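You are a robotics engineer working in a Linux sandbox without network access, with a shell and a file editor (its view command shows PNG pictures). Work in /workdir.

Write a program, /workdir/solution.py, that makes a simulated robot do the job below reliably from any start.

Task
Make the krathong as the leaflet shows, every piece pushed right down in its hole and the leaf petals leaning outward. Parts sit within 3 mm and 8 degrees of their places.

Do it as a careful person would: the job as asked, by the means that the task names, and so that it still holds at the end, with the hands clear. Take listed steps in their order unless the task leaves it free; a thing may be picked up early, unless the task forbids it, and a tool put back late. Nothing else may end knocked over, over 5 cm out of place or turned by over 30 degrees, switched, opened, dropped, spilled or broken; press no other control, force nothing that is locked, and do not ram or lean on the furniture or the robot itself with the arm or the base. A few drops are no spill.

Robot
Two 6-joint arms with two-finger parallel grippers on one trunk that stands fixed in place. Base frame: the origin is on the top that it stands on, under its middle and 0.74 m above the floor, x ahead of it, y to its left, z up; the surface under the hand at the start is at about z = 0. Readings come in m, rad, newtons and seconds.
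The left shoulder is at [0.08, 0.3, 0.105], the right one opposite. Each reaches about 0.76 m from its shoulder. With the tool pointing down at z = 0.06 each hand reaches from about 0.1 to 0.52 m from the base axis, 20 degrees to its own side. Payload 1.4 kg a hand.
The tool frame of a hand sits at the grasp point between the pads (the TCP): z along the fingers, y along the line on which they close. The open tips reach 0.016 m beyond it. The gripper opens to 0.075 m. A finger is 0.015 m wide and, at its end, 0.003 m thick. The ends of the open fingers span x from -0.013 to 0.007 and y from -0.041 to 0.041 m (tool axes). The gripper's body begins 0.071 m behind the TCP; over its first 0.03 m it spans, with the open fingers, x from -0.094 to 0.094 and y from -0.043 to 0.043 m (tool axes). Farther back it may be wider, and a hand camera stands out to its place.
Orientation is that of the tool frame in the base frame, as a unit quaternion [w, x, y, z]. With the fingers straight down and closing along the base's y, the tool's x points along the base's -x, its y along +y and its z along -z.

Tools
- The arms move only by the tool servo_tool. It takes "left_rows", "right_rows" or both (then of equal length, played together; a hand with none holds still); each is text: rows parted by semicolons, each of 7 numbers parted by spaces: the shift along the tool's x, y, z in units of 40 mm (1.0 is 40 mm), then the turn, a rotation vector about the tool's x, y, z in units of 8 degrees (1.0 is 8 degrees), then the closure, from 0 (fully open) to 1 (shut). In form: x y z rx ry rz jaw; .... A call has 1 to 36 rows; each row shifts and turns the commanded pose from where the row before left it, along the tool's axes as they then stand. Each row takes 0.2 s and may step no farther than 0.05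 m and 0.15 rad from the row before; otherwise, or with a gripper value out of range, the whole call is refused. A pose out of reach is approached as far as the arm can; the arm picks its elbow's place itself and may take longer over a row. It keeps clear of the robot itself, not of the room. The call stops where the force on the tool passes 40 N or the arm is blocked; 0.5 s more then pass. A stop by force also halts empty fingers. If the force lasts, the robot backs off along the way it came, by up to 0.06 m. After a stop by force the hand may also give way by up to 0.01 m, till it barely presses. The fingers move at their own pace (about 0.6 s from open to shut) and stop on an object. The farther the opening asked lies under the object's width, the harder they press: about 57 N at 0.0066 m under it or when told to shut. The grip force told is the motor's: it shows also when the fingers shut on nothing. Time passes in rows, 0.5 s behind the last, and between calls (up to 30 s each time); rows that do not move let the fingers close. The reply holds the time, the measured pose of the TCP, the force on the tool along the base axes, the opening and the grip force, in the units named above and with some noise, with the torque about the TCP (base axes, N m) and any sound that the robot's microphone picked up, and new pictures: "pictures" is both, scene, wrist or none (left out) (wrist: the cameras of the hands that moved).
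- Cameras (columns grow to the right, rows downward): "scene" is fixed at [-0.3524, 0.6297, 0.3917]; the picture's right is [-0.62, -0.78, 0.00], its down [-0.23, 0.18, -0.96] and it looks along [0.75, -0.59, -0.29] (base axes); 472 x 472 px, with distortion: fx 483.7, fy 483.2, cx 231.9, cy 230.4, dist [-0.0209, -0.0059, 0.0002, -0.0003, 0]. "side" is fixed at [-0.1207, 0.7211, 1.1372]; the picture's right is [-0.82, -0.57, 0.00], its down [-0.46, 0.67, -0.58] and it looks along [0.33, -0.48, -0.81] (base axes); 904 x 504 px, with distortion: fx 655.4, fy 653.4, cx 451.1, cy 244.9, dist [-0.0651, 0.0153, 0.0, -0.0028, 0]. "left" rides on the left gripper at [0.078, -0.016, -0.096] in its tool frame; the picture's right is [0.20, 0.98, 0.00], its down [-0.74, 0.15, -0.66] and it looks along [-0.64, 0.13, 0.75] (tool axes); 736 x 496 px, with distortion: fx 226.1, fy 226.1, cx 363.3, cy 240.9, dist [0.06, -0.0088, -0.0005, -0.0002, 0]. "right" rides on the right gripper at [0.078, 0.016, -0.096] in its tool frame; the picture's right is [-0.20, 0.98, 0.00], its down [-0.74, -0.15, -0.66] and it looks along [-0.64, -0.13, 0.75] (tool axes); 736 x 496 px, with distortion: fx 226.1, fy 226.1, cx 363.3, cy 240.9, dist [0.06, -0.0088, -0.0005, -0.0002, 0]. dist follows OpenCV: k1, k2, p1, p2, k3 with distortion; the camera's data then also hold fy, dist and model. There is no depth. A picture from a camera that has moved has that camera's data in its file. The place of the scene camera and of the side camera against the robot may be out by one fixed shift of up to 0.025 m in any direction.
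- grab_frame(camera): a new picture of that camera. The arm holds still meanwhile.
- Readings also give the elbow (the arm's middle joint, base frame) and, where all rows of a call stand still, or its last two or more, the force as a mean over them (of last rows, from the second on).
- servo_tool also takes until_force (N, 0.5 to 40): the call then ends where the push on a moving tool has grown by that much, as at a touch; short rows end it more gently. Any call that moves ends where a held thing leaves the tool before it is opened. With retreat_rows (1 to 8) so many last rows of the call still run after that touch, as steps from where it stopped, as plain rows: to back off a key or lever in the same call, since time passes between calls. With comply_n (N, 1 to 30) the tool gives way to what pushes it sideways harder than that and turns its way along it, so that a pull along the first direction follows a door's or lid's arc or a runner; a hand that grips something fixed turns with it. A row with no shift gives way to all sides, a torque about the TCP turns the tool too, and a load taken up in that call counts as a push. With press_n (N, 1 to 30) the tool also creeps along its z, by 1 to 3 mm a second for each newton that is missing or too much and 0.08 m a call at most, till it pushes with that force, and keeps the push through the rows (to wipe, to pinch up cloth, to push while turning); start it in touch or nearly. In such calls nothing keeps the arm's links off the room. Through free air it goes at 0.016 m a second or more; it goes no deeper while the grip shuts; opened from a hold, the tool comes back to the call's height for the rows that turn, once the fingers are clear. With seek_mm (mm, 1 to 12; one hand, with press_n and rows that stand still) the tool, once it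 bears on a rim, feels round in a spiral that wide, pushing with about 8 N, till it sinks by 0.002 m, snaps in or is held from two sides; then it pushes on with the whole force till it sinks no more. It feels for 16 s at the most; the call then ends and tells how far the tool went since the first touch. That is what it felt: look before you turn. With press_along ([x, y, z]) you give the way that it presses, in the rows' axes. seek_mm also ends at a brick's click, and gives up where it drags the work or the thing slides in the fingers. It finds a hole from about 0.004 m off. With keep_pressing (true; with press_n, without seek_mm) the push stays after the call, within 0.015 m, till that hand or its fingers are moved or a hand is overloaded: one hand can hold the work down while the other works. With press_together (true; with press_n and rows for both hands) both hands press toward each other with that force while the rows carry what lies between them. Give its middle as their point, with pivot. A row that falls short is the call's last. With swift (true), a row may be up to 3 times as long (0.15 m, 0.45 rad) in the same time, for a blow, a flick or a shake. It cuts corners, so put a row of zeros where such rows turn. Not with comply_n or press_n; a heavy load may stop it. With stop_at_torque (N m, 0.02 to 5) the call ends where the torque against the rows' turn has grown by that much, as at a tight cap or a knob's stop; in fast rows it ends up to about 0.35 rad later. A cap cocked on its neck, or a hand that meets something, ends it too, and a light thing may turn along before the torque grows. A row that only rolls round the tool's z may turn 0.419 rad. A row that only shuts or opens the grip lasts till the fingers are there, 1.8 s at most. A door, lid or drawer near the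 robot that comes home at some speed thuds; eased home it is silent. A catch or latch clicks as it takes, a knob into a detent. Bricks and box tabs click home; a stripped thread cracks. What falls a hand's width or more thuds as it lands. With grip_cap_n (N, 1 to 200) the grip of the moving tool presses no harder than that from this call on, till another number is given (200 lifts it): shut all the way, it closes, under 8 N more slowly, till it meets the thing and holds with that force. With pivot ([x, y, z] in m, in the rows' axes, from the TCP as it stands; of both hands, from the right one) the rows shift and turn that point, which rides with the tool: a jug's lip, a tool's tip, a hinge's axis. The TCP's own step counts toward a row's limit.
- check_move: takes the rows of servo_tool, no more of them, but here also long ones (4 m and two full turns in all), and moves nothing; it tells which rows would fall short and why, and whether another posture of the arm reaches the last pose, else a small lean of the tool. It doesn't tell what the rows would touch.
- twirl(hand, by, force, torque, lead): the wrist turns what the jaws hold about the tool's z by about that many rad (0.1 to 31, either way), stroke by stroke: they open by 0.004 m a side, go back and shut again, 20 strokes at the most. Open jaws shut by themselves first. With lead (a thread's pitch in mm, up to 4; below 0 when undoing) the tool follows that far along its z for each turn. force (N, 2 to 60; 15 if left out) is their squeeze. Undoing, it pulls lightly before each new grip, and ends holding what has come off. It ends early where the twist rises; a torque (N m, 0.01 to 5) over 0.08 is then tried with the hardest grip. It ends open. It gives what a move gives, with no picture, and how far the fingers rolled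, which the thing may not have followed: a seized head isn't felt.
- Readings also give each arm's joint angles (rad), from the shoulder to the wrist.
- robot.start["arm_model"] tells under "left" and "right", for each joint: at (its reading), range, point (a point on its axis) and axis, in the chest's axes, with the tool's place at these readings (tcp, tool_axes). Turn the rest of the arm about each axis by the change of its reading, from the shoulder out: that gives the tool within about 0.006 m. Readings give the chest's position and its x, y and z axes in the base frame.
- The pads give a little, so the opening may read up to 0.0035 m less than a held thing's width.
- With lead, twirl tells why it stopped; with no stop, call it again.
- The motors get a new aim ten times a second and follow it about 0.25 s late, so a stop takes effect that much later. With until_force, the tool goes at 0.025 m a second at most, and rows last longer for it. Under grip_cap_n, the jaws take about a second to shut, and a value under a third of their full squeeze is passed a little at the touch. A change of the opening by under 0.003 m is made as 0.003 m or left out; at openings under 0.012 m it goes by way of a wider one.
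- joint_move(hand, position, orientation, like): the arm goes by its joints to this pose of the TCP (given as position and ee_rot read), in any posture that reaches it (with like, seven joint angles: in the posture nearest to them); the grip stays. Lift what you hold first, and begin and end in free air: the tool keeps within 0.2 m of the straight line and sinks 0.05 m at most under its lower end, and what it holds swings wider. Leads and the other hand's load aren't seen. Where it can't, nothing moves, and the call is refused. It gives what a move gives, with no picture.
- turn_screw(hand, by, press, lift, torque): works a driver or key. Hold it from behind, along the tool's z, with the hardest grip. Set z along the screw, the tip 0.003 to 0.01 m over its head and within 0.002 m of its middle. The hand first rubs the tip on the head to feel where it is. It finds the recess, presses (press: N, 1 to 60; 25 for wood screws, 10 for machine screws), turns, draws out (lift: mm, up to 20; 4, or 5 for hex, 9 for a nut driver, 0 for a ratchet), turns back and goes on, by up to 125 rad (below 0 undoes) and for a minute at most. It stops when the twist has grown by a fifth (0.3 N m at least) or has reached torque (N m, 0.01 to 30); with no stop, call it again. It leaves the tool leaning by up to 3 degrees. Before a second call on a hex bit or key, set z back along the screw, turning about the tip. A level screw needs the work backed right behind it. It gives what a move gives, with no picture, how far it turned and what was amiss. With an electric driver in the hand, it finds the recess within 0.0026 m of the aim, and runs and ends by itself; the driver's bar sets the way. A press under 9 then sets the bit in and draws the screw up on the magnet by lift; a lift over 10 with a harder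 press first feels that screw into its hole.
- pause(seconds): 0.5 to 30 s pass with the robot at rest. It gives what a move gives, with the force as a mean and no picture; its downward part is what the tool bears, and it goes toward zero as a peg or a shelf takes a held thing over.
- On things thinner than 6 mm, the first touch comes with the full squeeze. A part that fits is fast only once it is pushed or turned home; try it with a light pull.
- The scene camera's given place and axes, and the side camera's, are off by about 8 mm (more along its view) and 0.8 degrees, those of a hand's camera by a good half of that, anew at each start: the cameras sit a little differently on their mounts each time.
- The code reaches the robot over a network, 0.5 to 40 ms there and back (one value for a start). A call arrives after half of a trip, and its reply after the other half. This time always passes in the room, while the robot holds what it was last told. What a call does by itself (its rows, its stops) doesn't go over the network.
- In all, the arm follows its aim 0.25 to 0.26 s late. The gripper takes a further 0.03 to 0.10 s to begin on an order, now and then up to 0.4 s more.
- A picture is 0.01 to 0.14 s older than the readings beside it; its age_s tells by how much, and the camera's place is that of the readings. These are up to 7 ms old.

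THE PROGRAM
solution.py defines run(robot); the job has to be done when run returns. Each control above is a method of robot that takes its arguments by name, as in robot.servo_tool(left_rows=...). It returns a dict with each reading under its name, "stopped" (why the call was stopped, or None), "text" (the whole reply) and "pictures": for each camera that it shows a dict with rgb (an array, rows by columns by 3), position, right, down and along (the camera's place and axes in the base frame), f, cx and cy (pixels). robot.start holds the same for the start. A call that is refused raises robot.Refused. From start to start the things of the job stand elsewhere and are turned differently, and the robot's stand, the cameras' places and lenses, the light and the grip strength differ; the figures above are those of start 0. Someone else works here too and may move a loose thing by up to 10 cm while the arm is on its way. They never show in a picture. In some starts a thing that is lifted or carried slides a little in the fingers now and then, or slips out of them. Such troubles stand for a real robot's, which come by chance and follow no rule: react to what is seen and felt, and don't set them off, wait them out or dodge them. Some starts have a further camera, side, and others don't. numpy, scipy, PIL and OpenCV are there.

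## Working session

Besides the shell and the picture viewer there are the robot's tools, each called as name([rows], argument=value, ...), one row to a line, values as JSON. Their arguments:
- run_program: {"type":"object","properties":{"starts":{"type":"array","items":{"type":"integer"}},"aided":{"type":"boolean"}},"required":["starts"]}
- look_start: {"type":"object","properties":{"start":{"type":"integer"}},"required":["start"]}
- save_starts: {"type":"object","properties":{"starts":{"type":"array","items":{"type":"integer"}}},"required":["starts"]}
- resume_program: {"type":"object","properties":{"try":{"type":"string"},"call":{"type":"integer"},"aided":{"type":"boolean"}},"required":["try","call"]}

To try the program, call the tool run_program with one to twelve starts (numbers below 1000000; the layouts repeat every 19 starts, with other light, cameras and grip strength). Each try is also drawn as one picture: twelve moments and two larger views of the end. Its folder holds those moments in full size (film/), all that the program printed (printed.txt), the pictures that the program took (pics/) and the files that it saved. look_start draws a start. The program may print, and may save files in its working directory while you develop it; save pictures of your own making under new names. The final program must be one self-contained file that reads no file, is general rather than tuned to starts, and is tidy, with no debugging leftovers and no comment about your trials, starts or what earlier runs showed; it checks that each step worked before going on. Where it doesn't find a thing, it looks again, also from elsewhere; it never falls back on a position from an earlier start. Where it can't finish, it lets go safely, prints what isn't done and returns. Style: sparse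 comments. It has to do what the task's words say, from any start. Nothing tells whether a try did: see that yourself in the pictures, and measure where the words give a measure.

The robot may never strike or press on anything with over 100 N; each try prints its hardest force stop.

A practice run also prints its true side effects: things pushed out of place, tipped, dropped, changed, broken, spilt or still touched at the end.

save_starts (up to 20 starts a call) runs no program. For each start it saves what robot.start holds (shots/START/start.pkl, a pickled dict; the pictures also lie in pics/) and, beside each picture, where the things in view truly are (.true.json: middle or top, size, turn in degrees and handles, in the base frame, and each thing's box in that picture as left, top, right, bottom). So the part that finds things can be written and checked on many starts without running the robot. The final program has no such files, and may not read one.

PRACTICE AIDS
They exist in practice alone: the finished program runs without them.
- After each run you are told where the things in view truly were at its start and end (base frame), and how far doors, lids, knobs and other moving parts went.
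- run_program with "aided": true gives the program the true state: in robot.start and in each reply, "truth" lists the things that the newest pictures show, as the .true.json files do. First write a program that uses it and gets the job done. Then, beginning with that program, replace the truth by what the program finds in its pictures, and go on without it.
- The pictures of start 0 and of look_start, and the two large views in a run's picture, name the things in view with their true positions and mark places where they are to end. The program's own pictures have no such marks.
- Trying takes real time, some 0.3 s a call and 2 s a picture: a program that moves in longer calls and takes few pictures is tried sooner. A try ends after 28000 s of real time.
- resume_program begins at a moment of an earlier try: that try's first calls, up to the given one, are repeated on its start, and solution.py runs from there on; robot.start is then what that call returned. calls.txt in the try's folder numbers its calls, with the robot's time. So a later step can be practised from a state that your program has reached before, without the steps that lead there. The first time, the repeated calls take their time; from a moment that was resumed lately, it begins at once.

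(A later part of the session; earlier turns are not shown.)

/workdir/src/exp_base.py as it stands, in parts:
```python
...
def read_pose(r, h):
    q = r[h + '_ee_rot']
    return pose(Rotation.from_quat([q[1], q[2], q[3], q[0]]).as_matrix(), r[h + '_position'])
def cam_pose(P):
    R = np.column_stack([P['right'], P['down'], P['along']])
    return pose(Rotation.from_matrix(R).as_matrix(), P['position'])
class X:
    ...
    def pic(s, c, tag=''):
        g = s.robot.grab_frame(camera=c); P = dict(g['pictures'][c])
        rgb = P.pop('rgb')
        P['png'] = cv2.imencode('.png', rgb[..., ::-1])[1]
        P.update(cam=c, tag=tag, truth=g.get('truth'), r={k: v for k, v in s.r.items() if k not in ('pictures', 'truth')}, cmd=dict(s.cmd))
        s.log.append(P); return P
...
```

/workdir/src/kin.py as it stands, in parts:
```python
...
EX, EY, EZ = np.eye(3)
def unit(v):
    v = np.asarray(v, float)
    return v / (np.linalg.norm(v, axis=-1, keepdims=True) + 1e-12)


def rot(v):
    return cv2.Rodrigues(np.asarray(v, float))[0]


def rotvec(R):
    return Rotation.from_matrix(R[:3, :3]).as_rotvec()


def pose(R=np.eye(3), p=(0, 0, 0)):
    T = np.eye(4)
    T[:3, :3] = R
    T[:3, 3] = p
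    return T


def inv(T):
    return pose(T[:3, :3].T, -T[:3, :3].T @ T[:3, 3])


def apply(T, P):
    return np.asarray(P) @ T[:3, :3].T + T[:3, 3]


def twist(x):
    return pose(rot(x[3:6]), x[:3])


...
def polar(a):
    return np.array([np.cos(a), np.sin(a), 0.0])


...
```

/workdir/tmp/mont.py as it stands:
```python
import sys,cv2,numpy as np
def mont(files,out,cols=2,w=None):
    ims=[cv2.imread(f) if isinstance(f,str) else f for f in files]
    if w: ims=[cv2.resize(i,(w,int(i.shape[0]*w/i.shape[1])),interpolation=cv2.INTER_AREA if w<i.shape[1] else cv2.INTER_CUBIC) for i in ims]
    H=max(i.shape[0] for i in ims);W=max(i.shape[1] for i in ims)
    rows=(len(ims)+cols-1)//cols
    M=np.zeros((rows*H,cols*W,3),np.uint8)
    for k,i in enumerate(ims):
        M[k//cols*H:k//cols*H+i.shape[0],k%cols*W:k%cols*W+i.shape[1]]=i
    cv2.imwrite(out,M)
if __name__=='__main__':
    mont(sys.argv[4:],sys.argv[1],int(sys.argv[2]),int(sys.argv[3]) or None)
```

run_program(starts=[0], aided=true)

```text
start 0: the program ran to its end; ended at 196 s after 169 calls; force stops 0; side effects: none; picture: runs/003_start0/film.png
truly, at the start (base frame, m): krathong base middle [0.363, 0.012, 0.02], turned -91.0 degrees; marigold flower middle [0.325, -0.245, 0.032], turned -85.0 degrees; marigold flower middle [0.27, -0.305, 0.035], turned -90.0 degrees; marigold flower middle [0.202, -0.343, 0.023], turned 17.0 degrees; globe amaranth flower middle [0.335, -0.129, 0.022], turned -157.0 degrees; globe amaranth flower middle [0.474, -0.338, 0.031], turned -66.0 degrees; globe amaranth flower middle [0.397, -0.434, 0.031], turned -14.0 degrees; folded leaf petal middle [0.141, 0.356, 0.004], turned 114.0 degrees; folded leaf petal middle [0.21, 0.261, 0.013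], turned -178.0 degrees; folded leaf petal middle [0.216, 0.162, 0.016], turned -170.0 degrees; folded leaf petal middle [0.339, 0.382, 0.056], turned -87.0 degrees; folded leaf petal middle [0.343, 0.297, 0.056], turned -87.0 degrees; folded leaf petal middle [0.341, 0.155, 0.024], turned -12.0 degrees; folded leaf petal middle [0.424, 0.386, 0.056], turned -87.0 degrees; folded leaf petal middle [0.483, 0.322, 0.012], turned 141.0 degrees; folded leaf petal middle [0.38, 0.185, 0.016], turned -162.0 degrees
truly, at the end (base frame, m): krathong base middle [0.363, 0.012, 0.02], turned -91.0 degrees; marigold flower middle [0.325, -0.245, 0.032], turned -85.0 degrees; marigold flower middle [0.27, -0.305, 0.035], turned -90.0 degrees; marigold flower middle [0.202, -0.343, 0.023], turned 17.0 degrees; globe amaranth flower middle [0.335, -0.129, 0.022], turned -157.0 degrees; globe amaranth flower middle [0.474, -0.338, 0.031], turned -66.0 degrees; globe amaranth flower middle [0.397, -0.434, 0.031], turned -14.0 degrees; folded leaf petal middle [0.141, 0.356, 0.004], turned 114.0 degrees; folded leaf petal middle [0.21, 0.261, 0.013], turned -178.0 degrees; folded leaf petal middle [0.216, 0.162, 0.016], turned -170.0 degrees; folded leaf petal middle [0.339, 0.382, 0.056], turned -87.0 degrees; folded leaf petal middle [0.343, 0.297, 0.056], turned -87.0 degrees; folded leaf petal middle [0.341, 0.155, 0.024], turned -12.0 degrees; folded leaf petal middle [0.424, 0.386, 0.056], turned -87.0 degrees; folded leaf petal middle [0.483, 0.322, 0.012], turned 141.0 degrees; folded leaf petal middle [0.38, 0.185, 0.016], turned -162.0 degrees
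 0. -4.  0.] meas [ 1.4 -4.2  1.5] [-0.5  -0.12 -0.05] [0.6, 0.4, 0.7] 175.3
step cmd [ 0. -3.  0.] meas [ 0.  -3.4  0.1] [-0.32  0.08 -0.01] [0.7, -0.9, 0.4] 176.1
step cmd [ 0. -2.  0.] meas [ 0.7 -2.4 -0.3] [-0.44  0.12  0.08] [2.7, -3.7, 1.0] 176.8
step cmd [ 0. -1.  0.] meas [ 0.3 -2.8 -0.5] [-0.19  0.16  0.11] [0.1, 0.0, 0.4] 177.5
step cmd [0. 0. 0.] meas [-0.2 -0.9 -0.8] [-0.16  0.26  0.1 ] [2.6, -4.2, 1.4] 178.2
step cmd [0. 0. 1.] meas [-0.5 -1.1 -1. ] [-0.16  0.26  0.1 ] [-1.6, 1.4, -1.8] 178.9
step cmd [0. 0. 2.] meas [ 0.5 -1.3  0.7] [-0.19  0.16  0.11] [2.1, -3.2, -0.2] 179.6
step cmd [0. 0. 3.] meas [ 0.1 -1.2  1.8] [-0.19  0.16  0.11] [-0.3, -0.7, -0.4] 180.4
step cmd [0. 0. 4.] meas [-0.8 -0.6  2. ] [-0.12  0.37  0.1 ] [-0.1, -0.4, -1.1] 181.1
step cmd [0. 0. 5.] meas [-0.3 -1.   3.4] [-0.16  0.26  0.1 ] [-1.3, 0.7, -0.9] 181.8
step cmd [0. 0. 6.] meas [-0.4 -0.8  3.9] [-0.16  0.26  0.1 ] [-0.5, 0.3, -1.0] 182.5
step cmd [0. 0. 5.] meas [ 0.3 -0.2  3.9] [-0.16  0.26  0.1 ] [0.7, -0.4, -0.6] 183.2
step cmd [0. 0. 4.] meas [ 0.3 -0.2  3.8] [-0.16  0.26  0.1 ] [0.5, -0.6, 0.1] 183.9
step cmd [0. 0. 3.] meas [0.2 0.  3. ] [-0.05  0.23  0.12] [1.2, -1.5, -0.5] 184.7
step cmd [0. 0. 2.] meas [-0.3 -0.3  2.2] [-0.05  0.23  0.12] [1.2, -0.8, -0.4] 185.4
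step cmd [0. 0. 1.] meas [-0.6 -0.1  1. ] [0.   0.33 0.01] [2.4, -1.0, 1.4] 186.1
step cmd [0. 0. 0.] meas [-0.2  0.2  0.8] [-0.02  0.34  0.12] [0.4, -1.2, -0.2] 186.8
step cmd [ 0.  0. -1.] meas [-1.  -0.7 -1.2] [ 0.02  0.33 -0.1 ] [-1.6, 1.5, -0.5] 187.5
step cmd [ 0.  0. -2.] meas [-1.   0.2 -2.8] [0.03 0.44 0.  ] [1.9, -1.3, 0.5] 188.2
step cmd [ 0.  0. -3.] meas [-0.4  0.  -3.8] [-0.05  0.23  0.12] [1.5, -1.1, 0.1] 189.0
step cmd [ 0.  0. -4.] meas [-0.2 -0.5 -3.8] [-0.14  0.26 -0.  ] [1.2, -0.3, 0.2] 189.7
step cmd [ 0.  0. -5.] meas [-0.2  0.1 -5.3] [-0.05  0.23  0.12] [1.0, -0.4, 0.6] 190.4
step cmd [ 0.  0. -6.] meas [-0.7  0.4 -6.7] [-0.02  0.34  0.12] [1.0, -0.7, 0.8] 191.1
step cmd [ 0.  0. -5.] meas [-0.9  0.1 -6.7] [-0.02  0.34  0.12] [1.0, 0.5, -0.3] 191.8
step cmd [ 0.  0. -4.] meas [-0.1 -0.1 -4.8] [-0.16  0.26  0.1 ] [3.7, -2.7, 1.2] 192.7
step cmd [ 0.  0. -3.] meas [-0.6  0.  -4.7] [-0.03  0.23  0.01] [1.1, -0.7, -0.2] 193.5
step cmd [ 0.  0. -2.] meas [-0.8 -0.1 -4.4] [0.   0.33 0.01] [-0.1, 0.4, -0.3] 194.2
step cmd [ 0.  0. -1.] meas [-1.   0.1 -4.2] [0.   0.33 0.01] [-0.8, 0.9, -1.8] 194.9
step cmd [0. 0. 0.] meas [ 0.3 -0.1 -1.9] [-0.08  0.12  0.13] [-0.5, 1.3, -0.4] 195.6
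```

```bash
cd /workdir; cat runs/003*/printed.txt
```

```text
park left [ 0.09  0.41 -2.27]
park right [-0.11 -0.31 -2.37]
left [ 0.69  0.44  1.2   1.33  1.73 -0.25] dq deg [ 0.1  -0.52  0.45 -0.17 -0.23  0.18] dp [-1.83  0.1   1.09]
left [ 0.83  0.49  1.06  1.44  1.52 -1.71] dq deg [-0.16 -0.45  0.85 -0.44  0.02  0.24] dp [-0.12  1.88  0.09]
left [0.49 0.35 1.37 1.1  1.03 0.93] dq deg [-0.01  0.44 -0.1   0.34 -0.07 -0.43] dp [-0.03  0.44 -2.32]
left [1.1  0.21 1.43 1.14 2.01 1.67] dq deg [-0.04  0.25 -0.25  0.04 -0.33  0.05] dp [ 0.31 -1.25  0.2 ]
left [ 0.88  0.5   1.1   1.22  1.82 -0.73] dq deg [ 0.3  -0.04 -0.6   0.26  0.34  0.21] dp [-0.67 -1.42  3.35]
left [ 0.42 -0.11  1.8   1.05  1.22  0.47] dq deg [-0.14  0.23 -0.27  0.44 -0.   -0.46] dp [ 0.2   1.57 -0.63]
left [ 0.47  0.33  1.3   1.27  1.32 -0.13] dq deg [-0.44 -0.04 -0.02 -0.19 -0.34  0.03] dp [1.98 1.17 0.74]
left [ 0.47  0.28  1.39  1.35  1.06 -0.46] dq deg [-0.29  0.11  0.34 -0.42  0.24 -0.08] dp [ 1.99  1.56 -2.16]
left [ 0.48 -0.31  1.97  1.03  1.07 -1.66] dq deg [-0.1   0.41 -0.38  0.47 -0.05  0.38] dp [-0.03  0.49 -0.55]
left [0.78 0.24 1.19 1.27 1.59 0.66] dq deg [-0.42 -0.34  0.1  -0.14 -0.49 -0.49] dp [0.86 1.8  2.12]
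left [ 0.8  -0.18  1.97  0.73  1.86 -0.32] dq deg [-0.07  0.29  0.02 -0.01 -0.15  0.21] dp [ 0.48 -0.08 -1.85]
left [ 0.76 -0.51  2.26  0.7   1.4  -1.66] dq deg [-0.33  0.13 -0.23 -0.08 -0.05 -0.13] dp [1.64 0.62 1.7 ]
left [ 1.08  0.13  1.6   1.23  1.83 -1.46] dq deg [-0.16 -0.47  0.9  -0.71 -0.23 -0.36] dp [ 0.09  0.87 -1.63]
left [ 1.1   0.15  1.58  1.21  1.78 -0.62] dq deg [-0.2  -0.1   0.15  0.16  0.07 -0.18] dp [0.76 2.11 0.57]
left [0.68 0.08 1.59 1.13 1.43 1.06] dq deg [ 0.33 -0.05  0.21 -0.07  0.43 -0.09] dp [-1.69  0.21 -1.09]
left [0.58 0.31 1.41 1.03 1.4  0.81] dq deg [-0.03 -0.35  0.67 -0.22 -0.01 -0.02] dp [-1.13  1.39 -1.01]
left [ 0.55  0.05  1.56  1.18  1.37 -0.75] dq deg [ 0.06  0.5  -0.7   0.31 -0.06  0.04] dp [ 1.18 -1.44  0.38]
left [ 0.78 -0.07  1.76  0.87  1.77  1.3 ] dq deg [-0.17  0.41 -0.09  0.05 -0.08 -0.36] dp [ 0.83  0.41 -1.96]
left [0.89 0.34 1.29 1.21 1.95 0.33] dq deg [-0.18  0.06 -0.25 -0.06 -0.23  0.28] dp [ 0.49 -0.78  0.73]
left [ 1.19  0.28  1.42  1.27  2.25 -0.36] dq deg [-0.16  0.3  -0.1  -0.02 -0.24  0.26] dp [ 0.6  -0.27 -1.7 ]
left [0.36 0.28 1.35 1.32 1.14 0.32] dq deg [ 0.1   0.09 -0.26 -0.29  0.23  0.04] dp [ 1.74 -0.94  0.26]
left [ 0.85 -0.01  1.51  1.03  1.81  1.2 ] dq deg [-0.37  0.19 -0.2   0.2  -0.46 -0.06] dp [ 0.77  0.61 -0.74]
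right [0.47 0.03 1.68 0.84 1.02 0.28] dq deg [ 0.16  1.   -1.28  0.48  0.34  0.15] dp [3.28 2.12 1.09]
right [0.62 0.31 1.35 1.3  1.43 0.6 ] dq deg [-0.23 -0.32  0.27 -0.35 -0.36 -0.39] dp [ 0.39 -0.25  1.05]
right [0.74 0.57 0.97 1.4  1.49 0.06] dq deg [-0.26  0.19 -0.91  0.43 -0.28  0.13] dp [1.58 0.02 2.58]
right [ 1.08 -0.01  1.7   1.01  2.12  0.51] dq deg [-0.2   0.17  0.02  0.04 -0.32 -0.1 ] dp [ 0.16 -0.05 -1.47]
right [ 0.46 -0.01  1.77  0.96  0.79 -0.08] dq deg [ 0.18 -0.02 -0.05 -0.38  0.03  0.38] dp [0.13 1.48 0.7 ]
right [0.56 0.33 1.25 1.33 1.19 0.97] dq deg [-0.23 -0.47  0.7  -0.45 -0.19 -0.36] dp [-0.28 -1.24  0.11]
right [ 1.22 -0.1   1.94  0.72  2.36 -0.09] dq deg [-0.06  0.26 -0.19  0.69 -0.25  0.91] dp [-0.79 -0.51 -1.88]
right [ 0.52  0.19  1.46  1.06  1.41 -1.01] dq deg [ 0.36 -1.25  1.62 -0.82  0.36  0.46] dp [-4.04 -0.41  0.09]
right [ 1.05  0.47  0.94  1.45  1.79 -1.16] dq deg [ 0.13 -0.39  1.01 -0.69 -0.13  0.19] dp [-1.43  0.47 -1.58]
right [0.91 0.18 1.62 0.81 1.8  1.48] dq deg [ 0.13  0.23 -0.13  0.12 -0.09 -0.47] dp [-0.91  0.41 -1.5 ]
right [0.75 0.51 1.   1.41 1.28 0.1 ] dq deg [ 0.07 -0.11  0.03 -0.13  0.24  0.12] dp [-0.3   0.19  0.3 ]
right [ 0.92  0.37  1.03  1.4   1.68 -0.81] dq deg [-0.3   0.14  0.14  0.1  -0.41  0.1 ] dp [ 0.15 -1.05 -2.46]
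right [ 1.29 -0.01  1.79  0.98  1.98 -0.23] dq deg [ 0.02 -0.43  0.36  0.32 -0.08 -0.15] dp [-1.05 -2.96  0.21]
right [ 1.09  0.49  1.24  1.28  2.06 -1.26] dq deg [ 0.04 -0.7   0.86 -0.63 -0.29 -0.12] dp [-1.25 -0.15  0.75]
right [ 0.97  0.29  1.37  1.39  1.69 -1.78] dq deg [ 0.25  0.16  0.01 -0.47  0.3   0.24] dp [ 0.71  2.15 -0.46]
right [0.75 0.24 1.49 1.02 1.57 0.88] dq deg [ 0.17  0.33 -0.16  0.29  0.32 -0.17] dp [-0.77  0.03 -1.72]
right [ 1.05 -0.19  1.96  0.89  1.88  1.5 ] dq deg [-0.14  0.18 -0.13  0.08 -0.25 -0.25] dp [-0.02 -0.23 -0.29]
right [ 0.99 -0.08  1.73  0.76  1.83  0.99] dq deg [ 0.83 -0.55  0.72  0.02  0.69  0.62] dp [-5.62 -0.01 -1.48]
right [ 1.37  0.11  1.76  1.01  2.55 -0.08] dq deg [-0.39 -0.47 -0.26 -0.11 -0.51  0.02] dp [ 0.89 -0.42  2.09]
right [1.03 0.5  1.04 1.36 2.12 1.36] dq deg [ 0.02 -0.26  0.29 -0.2   0.24 -0.33] dp [-0.06 -0.67  1.16]
right [ 0.92  0.61  0.78  1.46  1.72 -1.33] dq deg [ 0.24  0.11 -0.65  0.34  0.3  -0.01] dp [-0.69  1.44  2.74]
right [ 0.74 -0.04  1.67  1.02  1.79  0.13] dq deg [-0.12  0.58 -0.25 -0.25 -0.65 -0.52] dp [ 1.36  2.13 -1.54]
arr cmd [0. 0. 0.] meas [ 1.  -0.2  1.3] [-0.36 -0.05 -0.04] [3.5, -3.3, 2.1] 141.0
zero cmd [0. 0. 0.] meas [ 0.5 -0.3  0.8] [-0.32  0.08 -0.01] [0.9, -0.3, 1.0] 142.0
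zero cmd [0. 0. 0.] meas [ 0.5 -0.3  0.8] [-0.32  0.08 -0.01] [0.5, -0.4, 0.1] 142.9
zero cmd [0. 0. 0.] meas [ 0.5 -0.3  0.8] [-0.21  0.04  0.01] [1.0, -0.2, -0.3] 143.8
step cmd [1. 0. 0.] meas [ 0.6 -0.2  0.7] [-0.21  0.04  0.01] [-2.0, 0.3, 0.0] 144.5
step cmd [2. 0. 0.] meas [ 0.6 -0.2  0.7] [-0.21  0.04  0.01] [-0.9, -0.1, -0.5] 145.2
step cmd [3. 0. 0.] meas [2.9 0.7 1.4] [-0.26 -0.06  0.12] [-1.4, 0.3, -0.4] 145.9
step cmd [4. 0. 0.] meas [3.1 0.8 1.3] [-0.26 -0.06  0.12] [-1.2, 1.8, -0.2] 146.7
step cmd [5. 0. 0.] meas [3.  0.7 1.5] [-0.26 -0.06  0.12] [-1.2, 1.4, -0.8] 147.4
step cmd [6. 0. 0.] meas [5.2 0.8 1.2] [-0.31 -0.16  0.23] [-0.9, 0.5, -0.9] 148.1
step cmd [5. 0. 0.] meas [5.1 0.6 1.2] [-0.29 -0.17  0.12] [-0.8, 0.1, -0.7] 148.8
step cmd [4. 0. 0.] meas [4.9 0.5 1.3] [-0.44 -0.26  0.08] [0.1, -1.6, 0.6] 149.5
step cmd [3. 0. 0.] meas [4.1 0.2 0.8] [-0.39 -0.16 -0.03] [0.6, -0.8, 0.2] 150.2
step cmd [2. 0. 0.] meas [ 3.   0.4 -0.4] [-0.1   0.01  0.02] [2.5, -2.0, 2.2] 151.0
step cmd [1. 0. 0.] meas [ 2.3  0.9 -1.8] [0.08 0.19 0.03] [0.4, -0.7, -0.1] 151.7
step cmd [0. 0. 0.] meas [ 2.1  0.7 -1.8] [-0.02  0.22 -0.1 ] [1.2, -1.1, 0.8] 152.4
step cmd [-1.  0.  0.] meas [ 0.4  0.5 -2.8] [ 0.13  0.3  -0.08] [-0.1, 1.0, -2.0] 153.1
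step cmd [-2.  0.  0.] meas [-1.   0.3 -2.8] [ 0.05  0.44 -0.11] [1.8, -0.1, 0.8] 153.8
step cmd [-3.  0.  0.] meas [-2.1  1.  -2.5] [ 0.02  0.33 -0.1 ] [1.6, -1.1, 0.6] 154.5
step cmd [-4.  0.  0.] meas [-2.9  0.  -1. ] [-0.12  0.25 -0.11] [1.5, -0.9, 0.0] 155.3
step cmd [-5.  0.  0.] meas [-3.8  0.2 -1.9] [-0.09  0.36 -0.12] [1.1, -0.1, -0.2] 156.0
step cmd [-6.  0.  0.] meas [-5.2  0.2 -2. ] [ 0.05  0.44 -0.11] [-0.3, 1.4, -1.0] 156.7
step cmd [-5.  0.  0.] meas [-5.   0.4 -2.1] [-0.06  0.47 -0.12] [0.6, -0.1, -0.6] 157.4
step cmd [-4.  0.  0.] meas [-4.4  0.  -1.5] [-0.09  0.36 -0.12] [-0.6, 0.9, -0.8] 158.1
step cmd [-3.  0.  0.] meas [-3.2 -0.1 -0. ] [-0.17  0.15  0.  ] [-1.3, 1.2, -0.9] 158.8
step cmd [-2.  0.  0.] meas [-3.2 -0.1  0.1] [-0.17  0.15  0.  ] [-0.9, 0.9, 0.6] 159.6
step cmd [-1.  0.  0.] meas [-1.7 -0.6  0.5] [-0.47  0.01  0.09] [-1.3, 0.6, -1.1] 160.3
step cmd [0. 0. 0.] meas [-1.6 -0.5  0.3] [-0.37 -0.03  0.1 ] [-0.8, 0.7, -0.2] 161.0
step cmd [0. 1. 0.] meas [-0.7 -0.2  1.5] [-0.41 -0.15  0.07] [1.5, -2.3, 0.8] 161.7
step cmd [0. 2. 0.] meas [0.2 1.  1.2] [-0.4  -0.13  0.11] [-0.6, -1.3, -0.3] 162.4
step cmd [0. 3. 0.] meas [0.7 1.9 1. ] [-0.42 -0.13  0.22] [1.0, 0.0, 0.7] 163.2
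step cmd [0. 4. 0.] meas [1.2 3.3 0.6] [-0.27 -0.05  0.23] [1.0, -1.0, 0.1] 163.9
step cmd [0. 5. 0.] meas [1.3 3.4 0.4] [-0.24  0.05  0.22] [0.2, -0.7, 0.3] 164.6
step cmd [0. 6. 0.] meas [-0.5  4.9 -1.4] [0.05 0.22 0.28] [4.5, -4.5, 0.9] 165.3
step cmd [0. 5. 0.] meas [-0.9  4.8 -1.9] [0.09 0.31 0.13] [1.3, -1.6, -0.1] 166.0
step cmd [0. 4. 0.] meas [-1.3  4.3 -1.9] [0.11 0.3  0.02] [0.9, 0.1, 0.5] 166.7
step cmd [0. 3. 0.] meas [-0.3  3.8 -0.3] [-0.08  0.12  0.13] [-1.9, 1.1, -0.8] 167.4
step cmd [0. 2. 0.] meas [ 0.2  3.9 -0.2] [-0.08  0.12  0.13] [-3.7, 3.0, -2.3] 168.2
step cmd [0. 1. 0.] meas [0.5 2.6 0.9] [-0.25 -0.08 -0.02] [-0.6, 1.2, -1.5] 168.9
step cmd [0. 0. 0.] meas [1.2 1.  1.6] [-0.39 -0.16 -0.03] [-1.5, 2.1, -0.4] 169.6
step cmd [ 0. -1.  0.] meas [ 0.5 -0.2  1.7] [-0.39 -0.16 -0.03] [-1.5, 0.6, 0.8] 170.3
step cmd [ 0. -2.  0.] meas [ 0.5 -0.2  1.7] [-0.39 -0.16 -0.03] [-1.0, 1.6, -0.4] 171.0
step cmd [ 0. -3.  0.] meas [ 0.2 -1.8  1.7] [-0.5  -0.12 -0.05] [-0.9, 0.6, -0.7] 171.8
step cmd [ 0. -4.  0.] meas [ 0.3 -3.   1.7] [-0.64 -0.2  -0.06] [2.5, -1.6, 1.5] 172.5
step cmd [ 0. -5.  0.] meas [ 0.1 -3.9  1.6] [-0.5  -0.12 -0.05] [-1.2, 1.2, -1.0] 173.2
step cmd [ 0. -6.  0.] meas [ 0.9 -4.8  1.4] [-0.59 -0.09 -0.17] [-1.2, 1.9, -0.4] 173.9
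step cmd [ 0. -5.  0.] meas [ 0.9 -4.8  1.5] [-0.59 -0.09 -0.17] [-0.7, 1.7, 0.0] 174.6
step cmd [ 0. -4.  0.] meas [ 1.4 -4.2  1.5] [-0.5  -0.12 -0.05] [0.6, 0.4, 0.7] 175.3
step cmd [ 0. -3.  0.] meas [ 0.  -3.4  0.1] [-0.32  0.08 -0.01] [0.7, -0.9, 0.4] 176.1
step cmd [ 0. -2.  0.] meas [ 0.7 -2.4 -0.3] [-0.44  0.12  0.08] [2.7, -3.7, 1.0] 176.8
step cmd [ 0. -1.  0.] meas [ 0.3 -2.8 -0.5] [-0.19  0.16  0.11] [0.1, 0.0, 0.4] 177.5
step cmd [0. 0. 0.] meas [-0.2 -0.9 -0.8] [-0.16  0.26  0.1 ] [2.6, -4.2, 1.4] 178.2
step cmd [0. 0. 1.] meas [-0.5 -1.1 -1. ] [-0.16  0.26  0.1 ] [-1.6, 1.4, -1.8] 178.9
step cmd [0. 0. 2.] meas [ 0.5 -1.3  0.7] [-0.19  0.16  0.11] [2.1, -3.2, -0.2] 179.6
step cmd [0. 0. 3.] meas [ 0.1 -1.2  1.8] [-0.19  0.16  0.11] [-0.3, -0.7, -0.4] 180.4
step cmd [0. 0. 4.] meas [-0.8 -0.6  2. ] [-0.12  0.37  0.1 ] [-0.1, -0.4, -1.1] 181.1
step cmd [0. 0. 5.] meas [-0.3 -1.   3.4] [-0.16  0.26  0.1 ] [-1.3, 0.7, -0.9] 181.8
step cmd [0. 0. 6.] meas [-0.4 -0.8  3.9] [-0.16  0.26  0.1 ] [-0.5, 0.3, -1.0] 182.5
step cmd [0. 0. 5.] meas [ 0.3 -0.2  3.9] [-0.16  0.26  0.1 ] [0.7, -0.4, -0.6] 183.2
step cmd [0. 0. 4.] meas [ 0.3 -0.2  3.8] [-0.16  0.26  0.1 ] [0.5, -0.6, 0.1] 183.9
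step cmd [0. 0. 3.] meas [0.2 0.  3. ] [-0.05  0.23  0.12] [1.2, -1.5, -0.5] 184.7
step cmd [0. 0. 2.] meas [-0.3 -0.3  2.2] [-0.05  0.23  0.12] [1.2, -0.8, -0.4] 185.4
step cmd [0. 0. 1.] meas [-0.6 -0.1  1. ] [0.   0.33 0.01] [2.4, -1.0, 1.4] 186.1
step cmd [0. 0. 0.] meas [-0.2  0.2  0.8] [-0.02  0.34  0.12] [0.4, -1.2, -0.2] 186.8
step cmd [ 0.  0. -1.] meas [-1.  -0.7 -1.2] [ 0.02  0.33 -0.1 ] [-1.6, 1.5, -0.5] 187.5
step cmd [ 0.  0. -2.] meas [-1.   0.2 -2.8] [0.03 0.44 0.  ] [1.9, -1.3, 0.5] 188.2
step cmd [ 0.  0. -3.] meas [-0.4  0.  -3.8] [-0.05  0.23  0.12] [1.5, -1.1, 0.1] 189.0
step cmd [ 0.  0. -4.] meas [-0.2 -0.5 -3.8] [-0.14  0.26 -0.  ] [1.2, -0.3, 0.2] 189.7
step cmd [ 0.  0. -5.] meas [-0.2  0.1 -5.3] [-0.05  0.23  0.12] [1.0, -0.4, 0.6] 190.4
step cmd [ 0.  0. -6.] meas [-0.7  0.4 -6.7] [-0.02  0.34  0.12] [1.0, -0.7, 0.8] 191.1
step cmd [ 0.  0. -5.] meas [-0.9  0.1 -6.7] [-0.02  0.34  0.12] [1.0, 0.5, -0.3] 191.8
step cmd [ 0.  0. -4.] meas [-0.1 -0.1 -4.8] [-0.16  0.26  0.1 ] [3.7, -2.7, 1.2] 192.7
step cmd [ 0.  0. -3.] meas [-0.6  0.  -4.7] [-0.03  0.23  0.01] [1.1, -0.7, -0.2] 193.5
step cmd [ 0.  0. -2.] meas [-0.8 -0.1 -4.4] [0.   0.33 0.01] [-0.1, 0.4, -0.3] 194.2
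step cmd [ 0.  0. -1.] meas [-1.   0.1 -4.2] [0.   0.33 0.01] [-0.8, 0.9, -1.8] 194.9
step cmd [0. 0. 0.] meas [ 0.3 -0.1 -1.9] [-0.08  0.12  0.13] [-0.5, 1.3, -0.4] 195.6
```

```bash
cd /workdir; cat > tmp/util.py <<'E'
import pickle,cv2,numpy as np,sys,glob
sys.path.insert(0,'/workdir/tmp')
from mont import mont
np.set_printoptions(precision=4,suppress=True,linewidth=160)
def load(n):
    f=glob.glob(f'/workdir/runs/{n:03d}_*/log.pkl')[0]
    L=pickle.load(open(f,'rb'))
    for P in L:
        if 'png' in P: P['bgr']=cv2.imdecode(P['png'],1);P['rgb']=P['bgr'][...,::-1]
    return L
def up(i): return cv2.rotate(i,cv2.ROTATE_180)
E
python3 - <<'E'
exec(open('tmp/util.py').read())
L=load(3)
mont([up(L[i]['bgr']) for i in (1,2,8,10,22,28)],'tmp/m.jpg',2)
E
```

```text
(no output)
```

View /workdir/tmp/m.jpg

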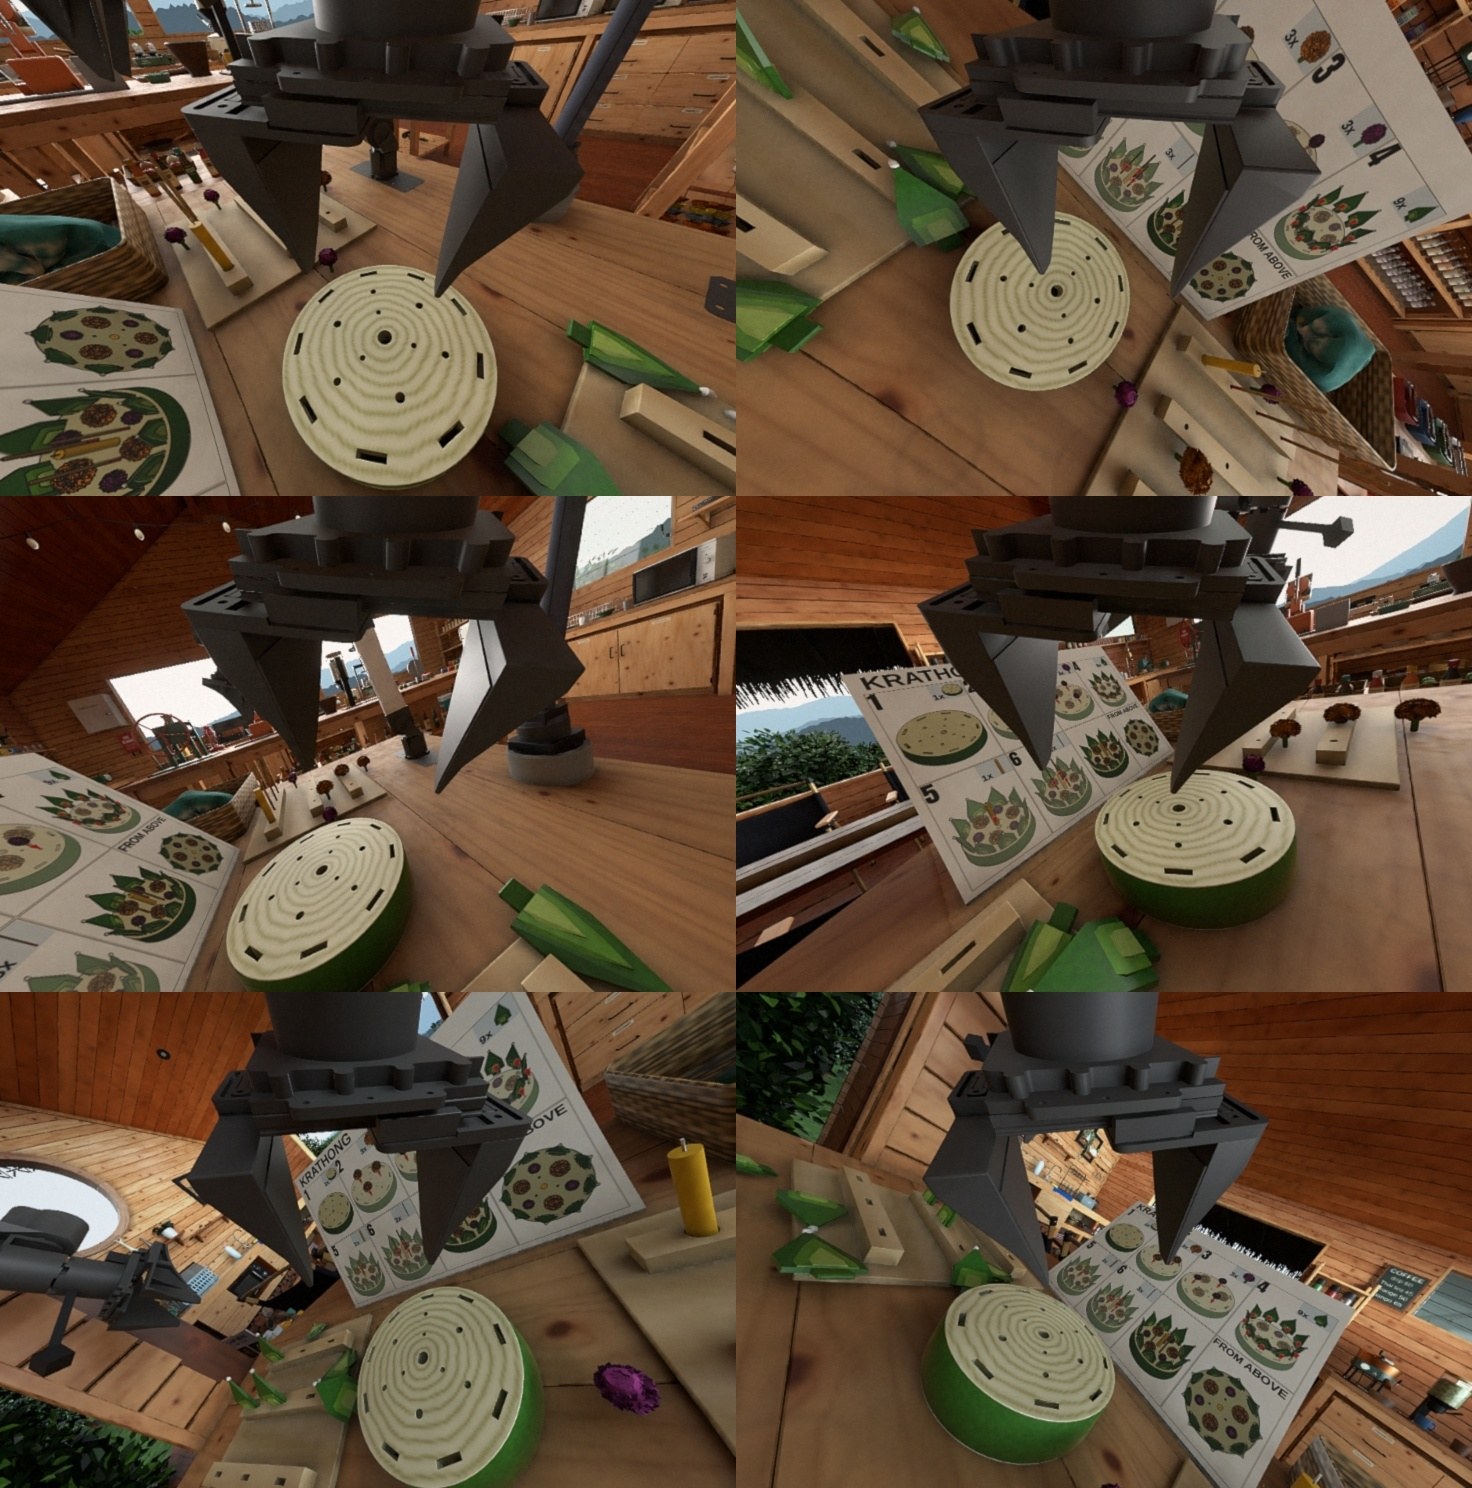

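```bash
cd /workdir; cat > src/cam.py <<'E'


# ---------------------------------------------------------------- cameras

class Lens:
    def __init__(self, pic):
        self.f = np.array([pic['f'], pic.get('fy', pic['f'])], float)
        self.c = np.array([pic['cx'], pic['cy']], float)
        self.dist = np.array(pic.get('dist', np.zeros(5)), float)
        self.K = np.array([[self.f[0], 0, self.c[0]], [0, self.f[1], self.c[1]], [0, 0, 1]])
        self.size = pic['rgb'].shape[1::-1]

    def project(self, P):
        z = np.maximum(P[..., 2], 1e-3)
        x, y = P[..., 0] / z, P[..., 1] / z
        k1, k2, p1, p2, k3 = self.dist
        r2 = np.minimum(x * x + y * y, 4.5)
        k = 1 + r2 * (k1 + r2 * (k2 + r2 * k3))
        u = x * k + 2 * p1 * x * y + p2 * (r2 + 2 * x * x)
        v = y * k + 2 * p2 * x * y + p1 * (r2 + 2 * y * y)
        return np.stack([u, v], -1) * self.f + self.c

    def rays(self, uv):
        uv = np.asarray(uv, float)
        stop = (cv2.TERM_CRITERIA_COUNT, 20, 0)
        xy = cv2.undistortPointsIter(uv.reshape(-1, 1, 2), self.K, self.dist, None, None, stop).reshape(uv.shape)
        return unit(np.concatenate([xy, np.ones_like(xy[..., :1])], -1))

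    def inside(self, uv, margin=2):
        return np.all((uv >= margin) & (uv <= np.array(self.size) - 1 - margin), -1)


def sample(image, uv):
    flat = np.clip(uv, -99, 4000).astype(np.float32).reshape(-1, 2)
    n = len(flat)
    grid = np.zeros((-(-n // 1000) * 1000, 2), np.float32)
    grid[:n] = flat
    out = cv2.remap(image, grid.reshape(-1, 1000, 2), None, cv2.INTER_LINEAR)
    return out.reshape((-1,) + image.shape[2:])[:n].reshape(uv.shape[:-1] + image.shape[2:])
E
cat > tmp/t_base.py <<'E'
exec(open('src/kin.py').read());exec(open('src/cam.py').read());exec(open('src/exp_base.py').read());exec(open('tmp/util.py').read())
L=load(3)
out=[]
for i in (1,28):
    P=L[i];lens=Lens(P);C=cam_pose(P)
    g=np.arange(-.13,.13,.0003);X_,Y_=np.meshgrid(g,-g)
    W=np.stack([X_+.363,Y_+.012,0*X_+.04],-1)
    out.append(sample(P['bgr'],lens.project(apply(inv(C),W))))
mont(out,'tmp/m.jpg',2)
E
python3 tmp/t_base.py
```

```text
(no output)
```

View /workdir/tmp/m.jpg

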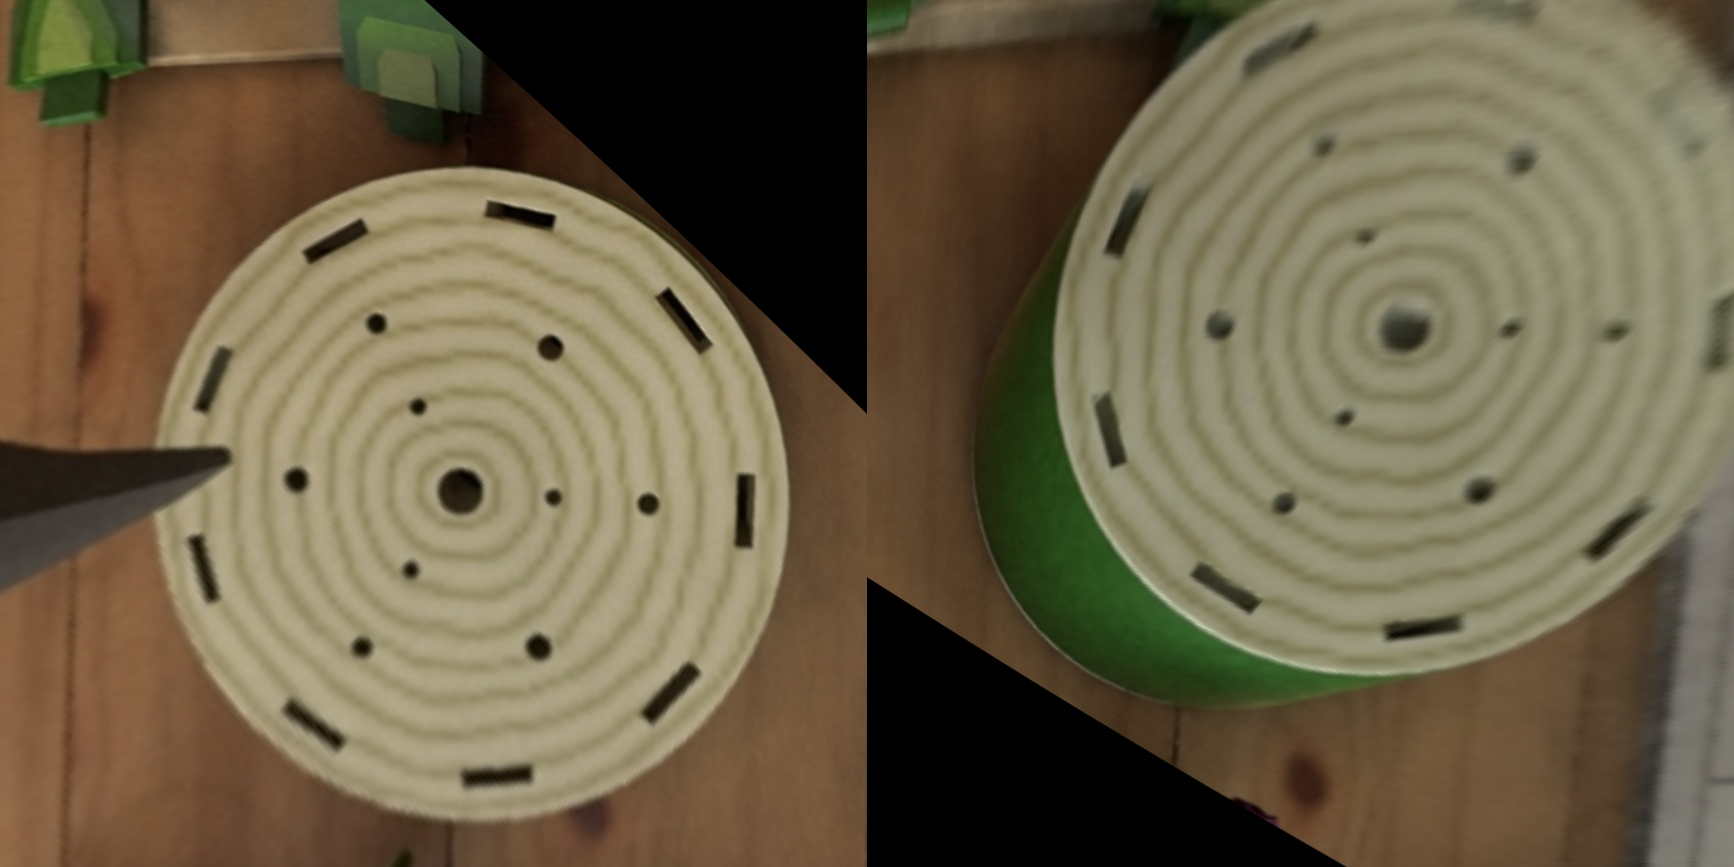

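```bash
cd /workdir; cat > tmp/t_base.py <<'E'
exec(open('src/kin.py').read());exec(open('src/cam.py').read());exec(open('src/exp_base.py').read());exec(open('tmp/util.py').read())
def pattern(Rs=.080,Ra=.053,Rm=.049,Ri=.026):
    P=[np.zeros(3)]+[Ri*polar(k*2*np.pi/3) for k in range(3)]+[Ra*polar(k*2*np.pi/3) for k in range(3)]+[Rm*polar((k+.5)*2*np.pi/3) for k in range(3)]+[Rs*polar(k*2*np.pi/9) for k in range(9)]
    return np.array(P)
AREA=np.array([120]+[16]*3+[28]*3+[40]*3+[100]*9)
def blobs(P,lens,C,half=.16,res=.0005):
    g=np.arange(-half,half,res);X_,Y_=np.meshgrid(g,g)
    W=np.stack([X_,Y_,0*X_],-1)
    im=sample(P['rgb'].astype(np.float32),lens.project(apply(inv(C),W)))
    v=im[...,:2].mean(-1)
    k=cv2.getStructuringElement(cv2.MORPH_ELLIPSE,(35,35))
    bg=cv2.morphologyEx(cv2.GaussianBlur(v,(0,0),2),cv2.MORPH_CLOSE,k)
    m=(v<.68*bg).astype(np.uint8)
    n,lab,st,ce=cv2.connectedComponentsWithStats(m)
    out=[]
    for i in range(1,n):
        a=st[i,4]*res*res*1e6
        if not 4<a<260: continue
        x,y,w,h=st[i,:4];sl=np.s_[max(y-8,0):y+h+8,max(x-8,0):x+w+8]
        b=(lab[sl]==i).astype(np.uint8);ring=(cv2.dilate(b,np.ones((11,11)))-cv2.dilate(b,np.ones((5,5))))>0
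        c=np.median(im[sl][ring],0)
        if not(.88<c[1]/c[0]<1.1 and .55<c[2]/c[1]<.93) or np.percentile(v[sl][ring],5)<.65*c[:2].mean(): continue
        out.append([*(ce[i]*res-half),a])
    return np.array(out).reshape(-1,3)
def pnp(lens,pts,uv,C):
    def f(x): return (lens.project(apply(inv(C@twist(x)),pts))-uv).ravel()
    r=optimize.least_squares(f,np.zeros(6),loss='soft_l1',f_scale=.5,x_scale=[.01]*3+[.05]*3)
    return C@twist(r.x),r.fun.reshape(-1,2)
def register(P,B0,pat):
    lens=Lens(P);C=inv(B0)@cam_pose(P)
    b=blobs(P,lens,C);z=b[:,0]+1j*b[:,1];pz=pat[:,0]+1j*pat[:,1];best=(0,)
    for i in np.where(b[:,2]>50)[0]:
        for s in np.arange(.8,1.4,.03):
            for a in np.radians(np.arange(-20,20,2)):
                d=np.abs((z[i]+s*np.exp(1j*a)*pz)[:,None]-z)
                d=d+(np.abs(np.log(b[:,2]/s/s/AREA[:,None]))>.9)
                sc=np.exp(-(d.min(1)/.005)**2).sum()
                if sc>best[0]: best=(sc,d)
    d=best[1];ok=d.min(1)<.008;j=d.argmin(1)
    for it in range(3):
        uv=lens.project(apply(inv(C),np.c_[b[j[ok],:2],np.zeros(ok.sum())]))
        C,res=pnp(lens,pat[ok],uv,C);idx=np.where(ok)[0]
        if it==2: break
        b=blobs(P,lens,C,.11,.0004);d=np.linalg.norm(pat[:,None,:2]-b[:,:2],axis=-1)+(np.abs(np.log(b[:,2]/AREA[:,None]))>.7);ok=d.min(1)<.003;j=d.argmin(1)
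    return C,idx,uv,res
if __name__=='__main__':
    n=int(sys.argv[1]);L=load(n);out=[]
    t=[t for t in L[0]['truth'] if 'base' in t['name']][0]
    B0=pose(rot(np.radians(t['yaw']+90)*EZ),np.array(t['centre'])+[0,0,.02])
    for i,P in enumerate(L):
        if P['tag']!='base': continue
        try: C,idx,uv,res=register(P,B0,pattern())
        except Exception as e: print(i,'fail',e);continue
        D=inv(cam_pose(P))@B0@C
        if i%4==0: print(i,P['cam'],len(idx),'%.2f'%res.std(),(D[:3,3]*1e3).round(1),np.degrees(rotvec(D)).round(2))
        if len(idx)>=9 and res.std()<.6: out.append(dict(i=i,h=P['cam'],C=C,idx=idx,uv=uv,T=read_pose(P['r'],P['cam']),q=np.delete(P['r'][P['cam']+'_joint angles'],2),cam=cam_pose(P),lens=Lens(P).__dict__,cmd=P['cmd'][P['cam']]))
    print(len(out));pickle.dump((B0,out),open(f'tmp/reg{n}.pkl','wb'))
E
time python3 tmp/t_base.py 3
```

```text
0 left 16 0.34 [ 5.7 -1.2  1.9] [ 3.78 -1.52 -2.66]
4 left 17 0.41 [  2.6 -12.    2.7] [ 2.05 -3.1  -2.91]
8 left 19 0.28 [ -6.  -11.2   1.1] [-2.42 -0.23 -3.88]
12 left 18 0.35 [ -5.2 -16.6   6.3] [-1.22 -3.15 -3.37]
16 left 18 0.25 [ 2.1 -5.1 -0.3] [ 1.35 -1.53 -3.91]
20 left 19 0.29 [ 0.  10.6  0.5] [ 3.87  0.94 -2.66]
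24 right 18 0.37 [-8.4  2.2 -9.3] [ 2.42  0.6  -0.14]
28 right 15 0.36 [-8.8 -5.7 -8.6] [ 2.13  2.93 -1.49]
32 right 18 0.32 [-7.5  3.6 -9.9] [ 2.42  0.51 -0.02]
36 right 18 0.36 [-2.2 -6.7 -4.8] [-0.75  2.81  0.86]
40 right 14 0.30 [-6.7 -6.4 -7.3] [ 1.96  3.04 -1.6 ]
44
real	0m14.143s
user	0m13.042s
sys	0m1.557s
```

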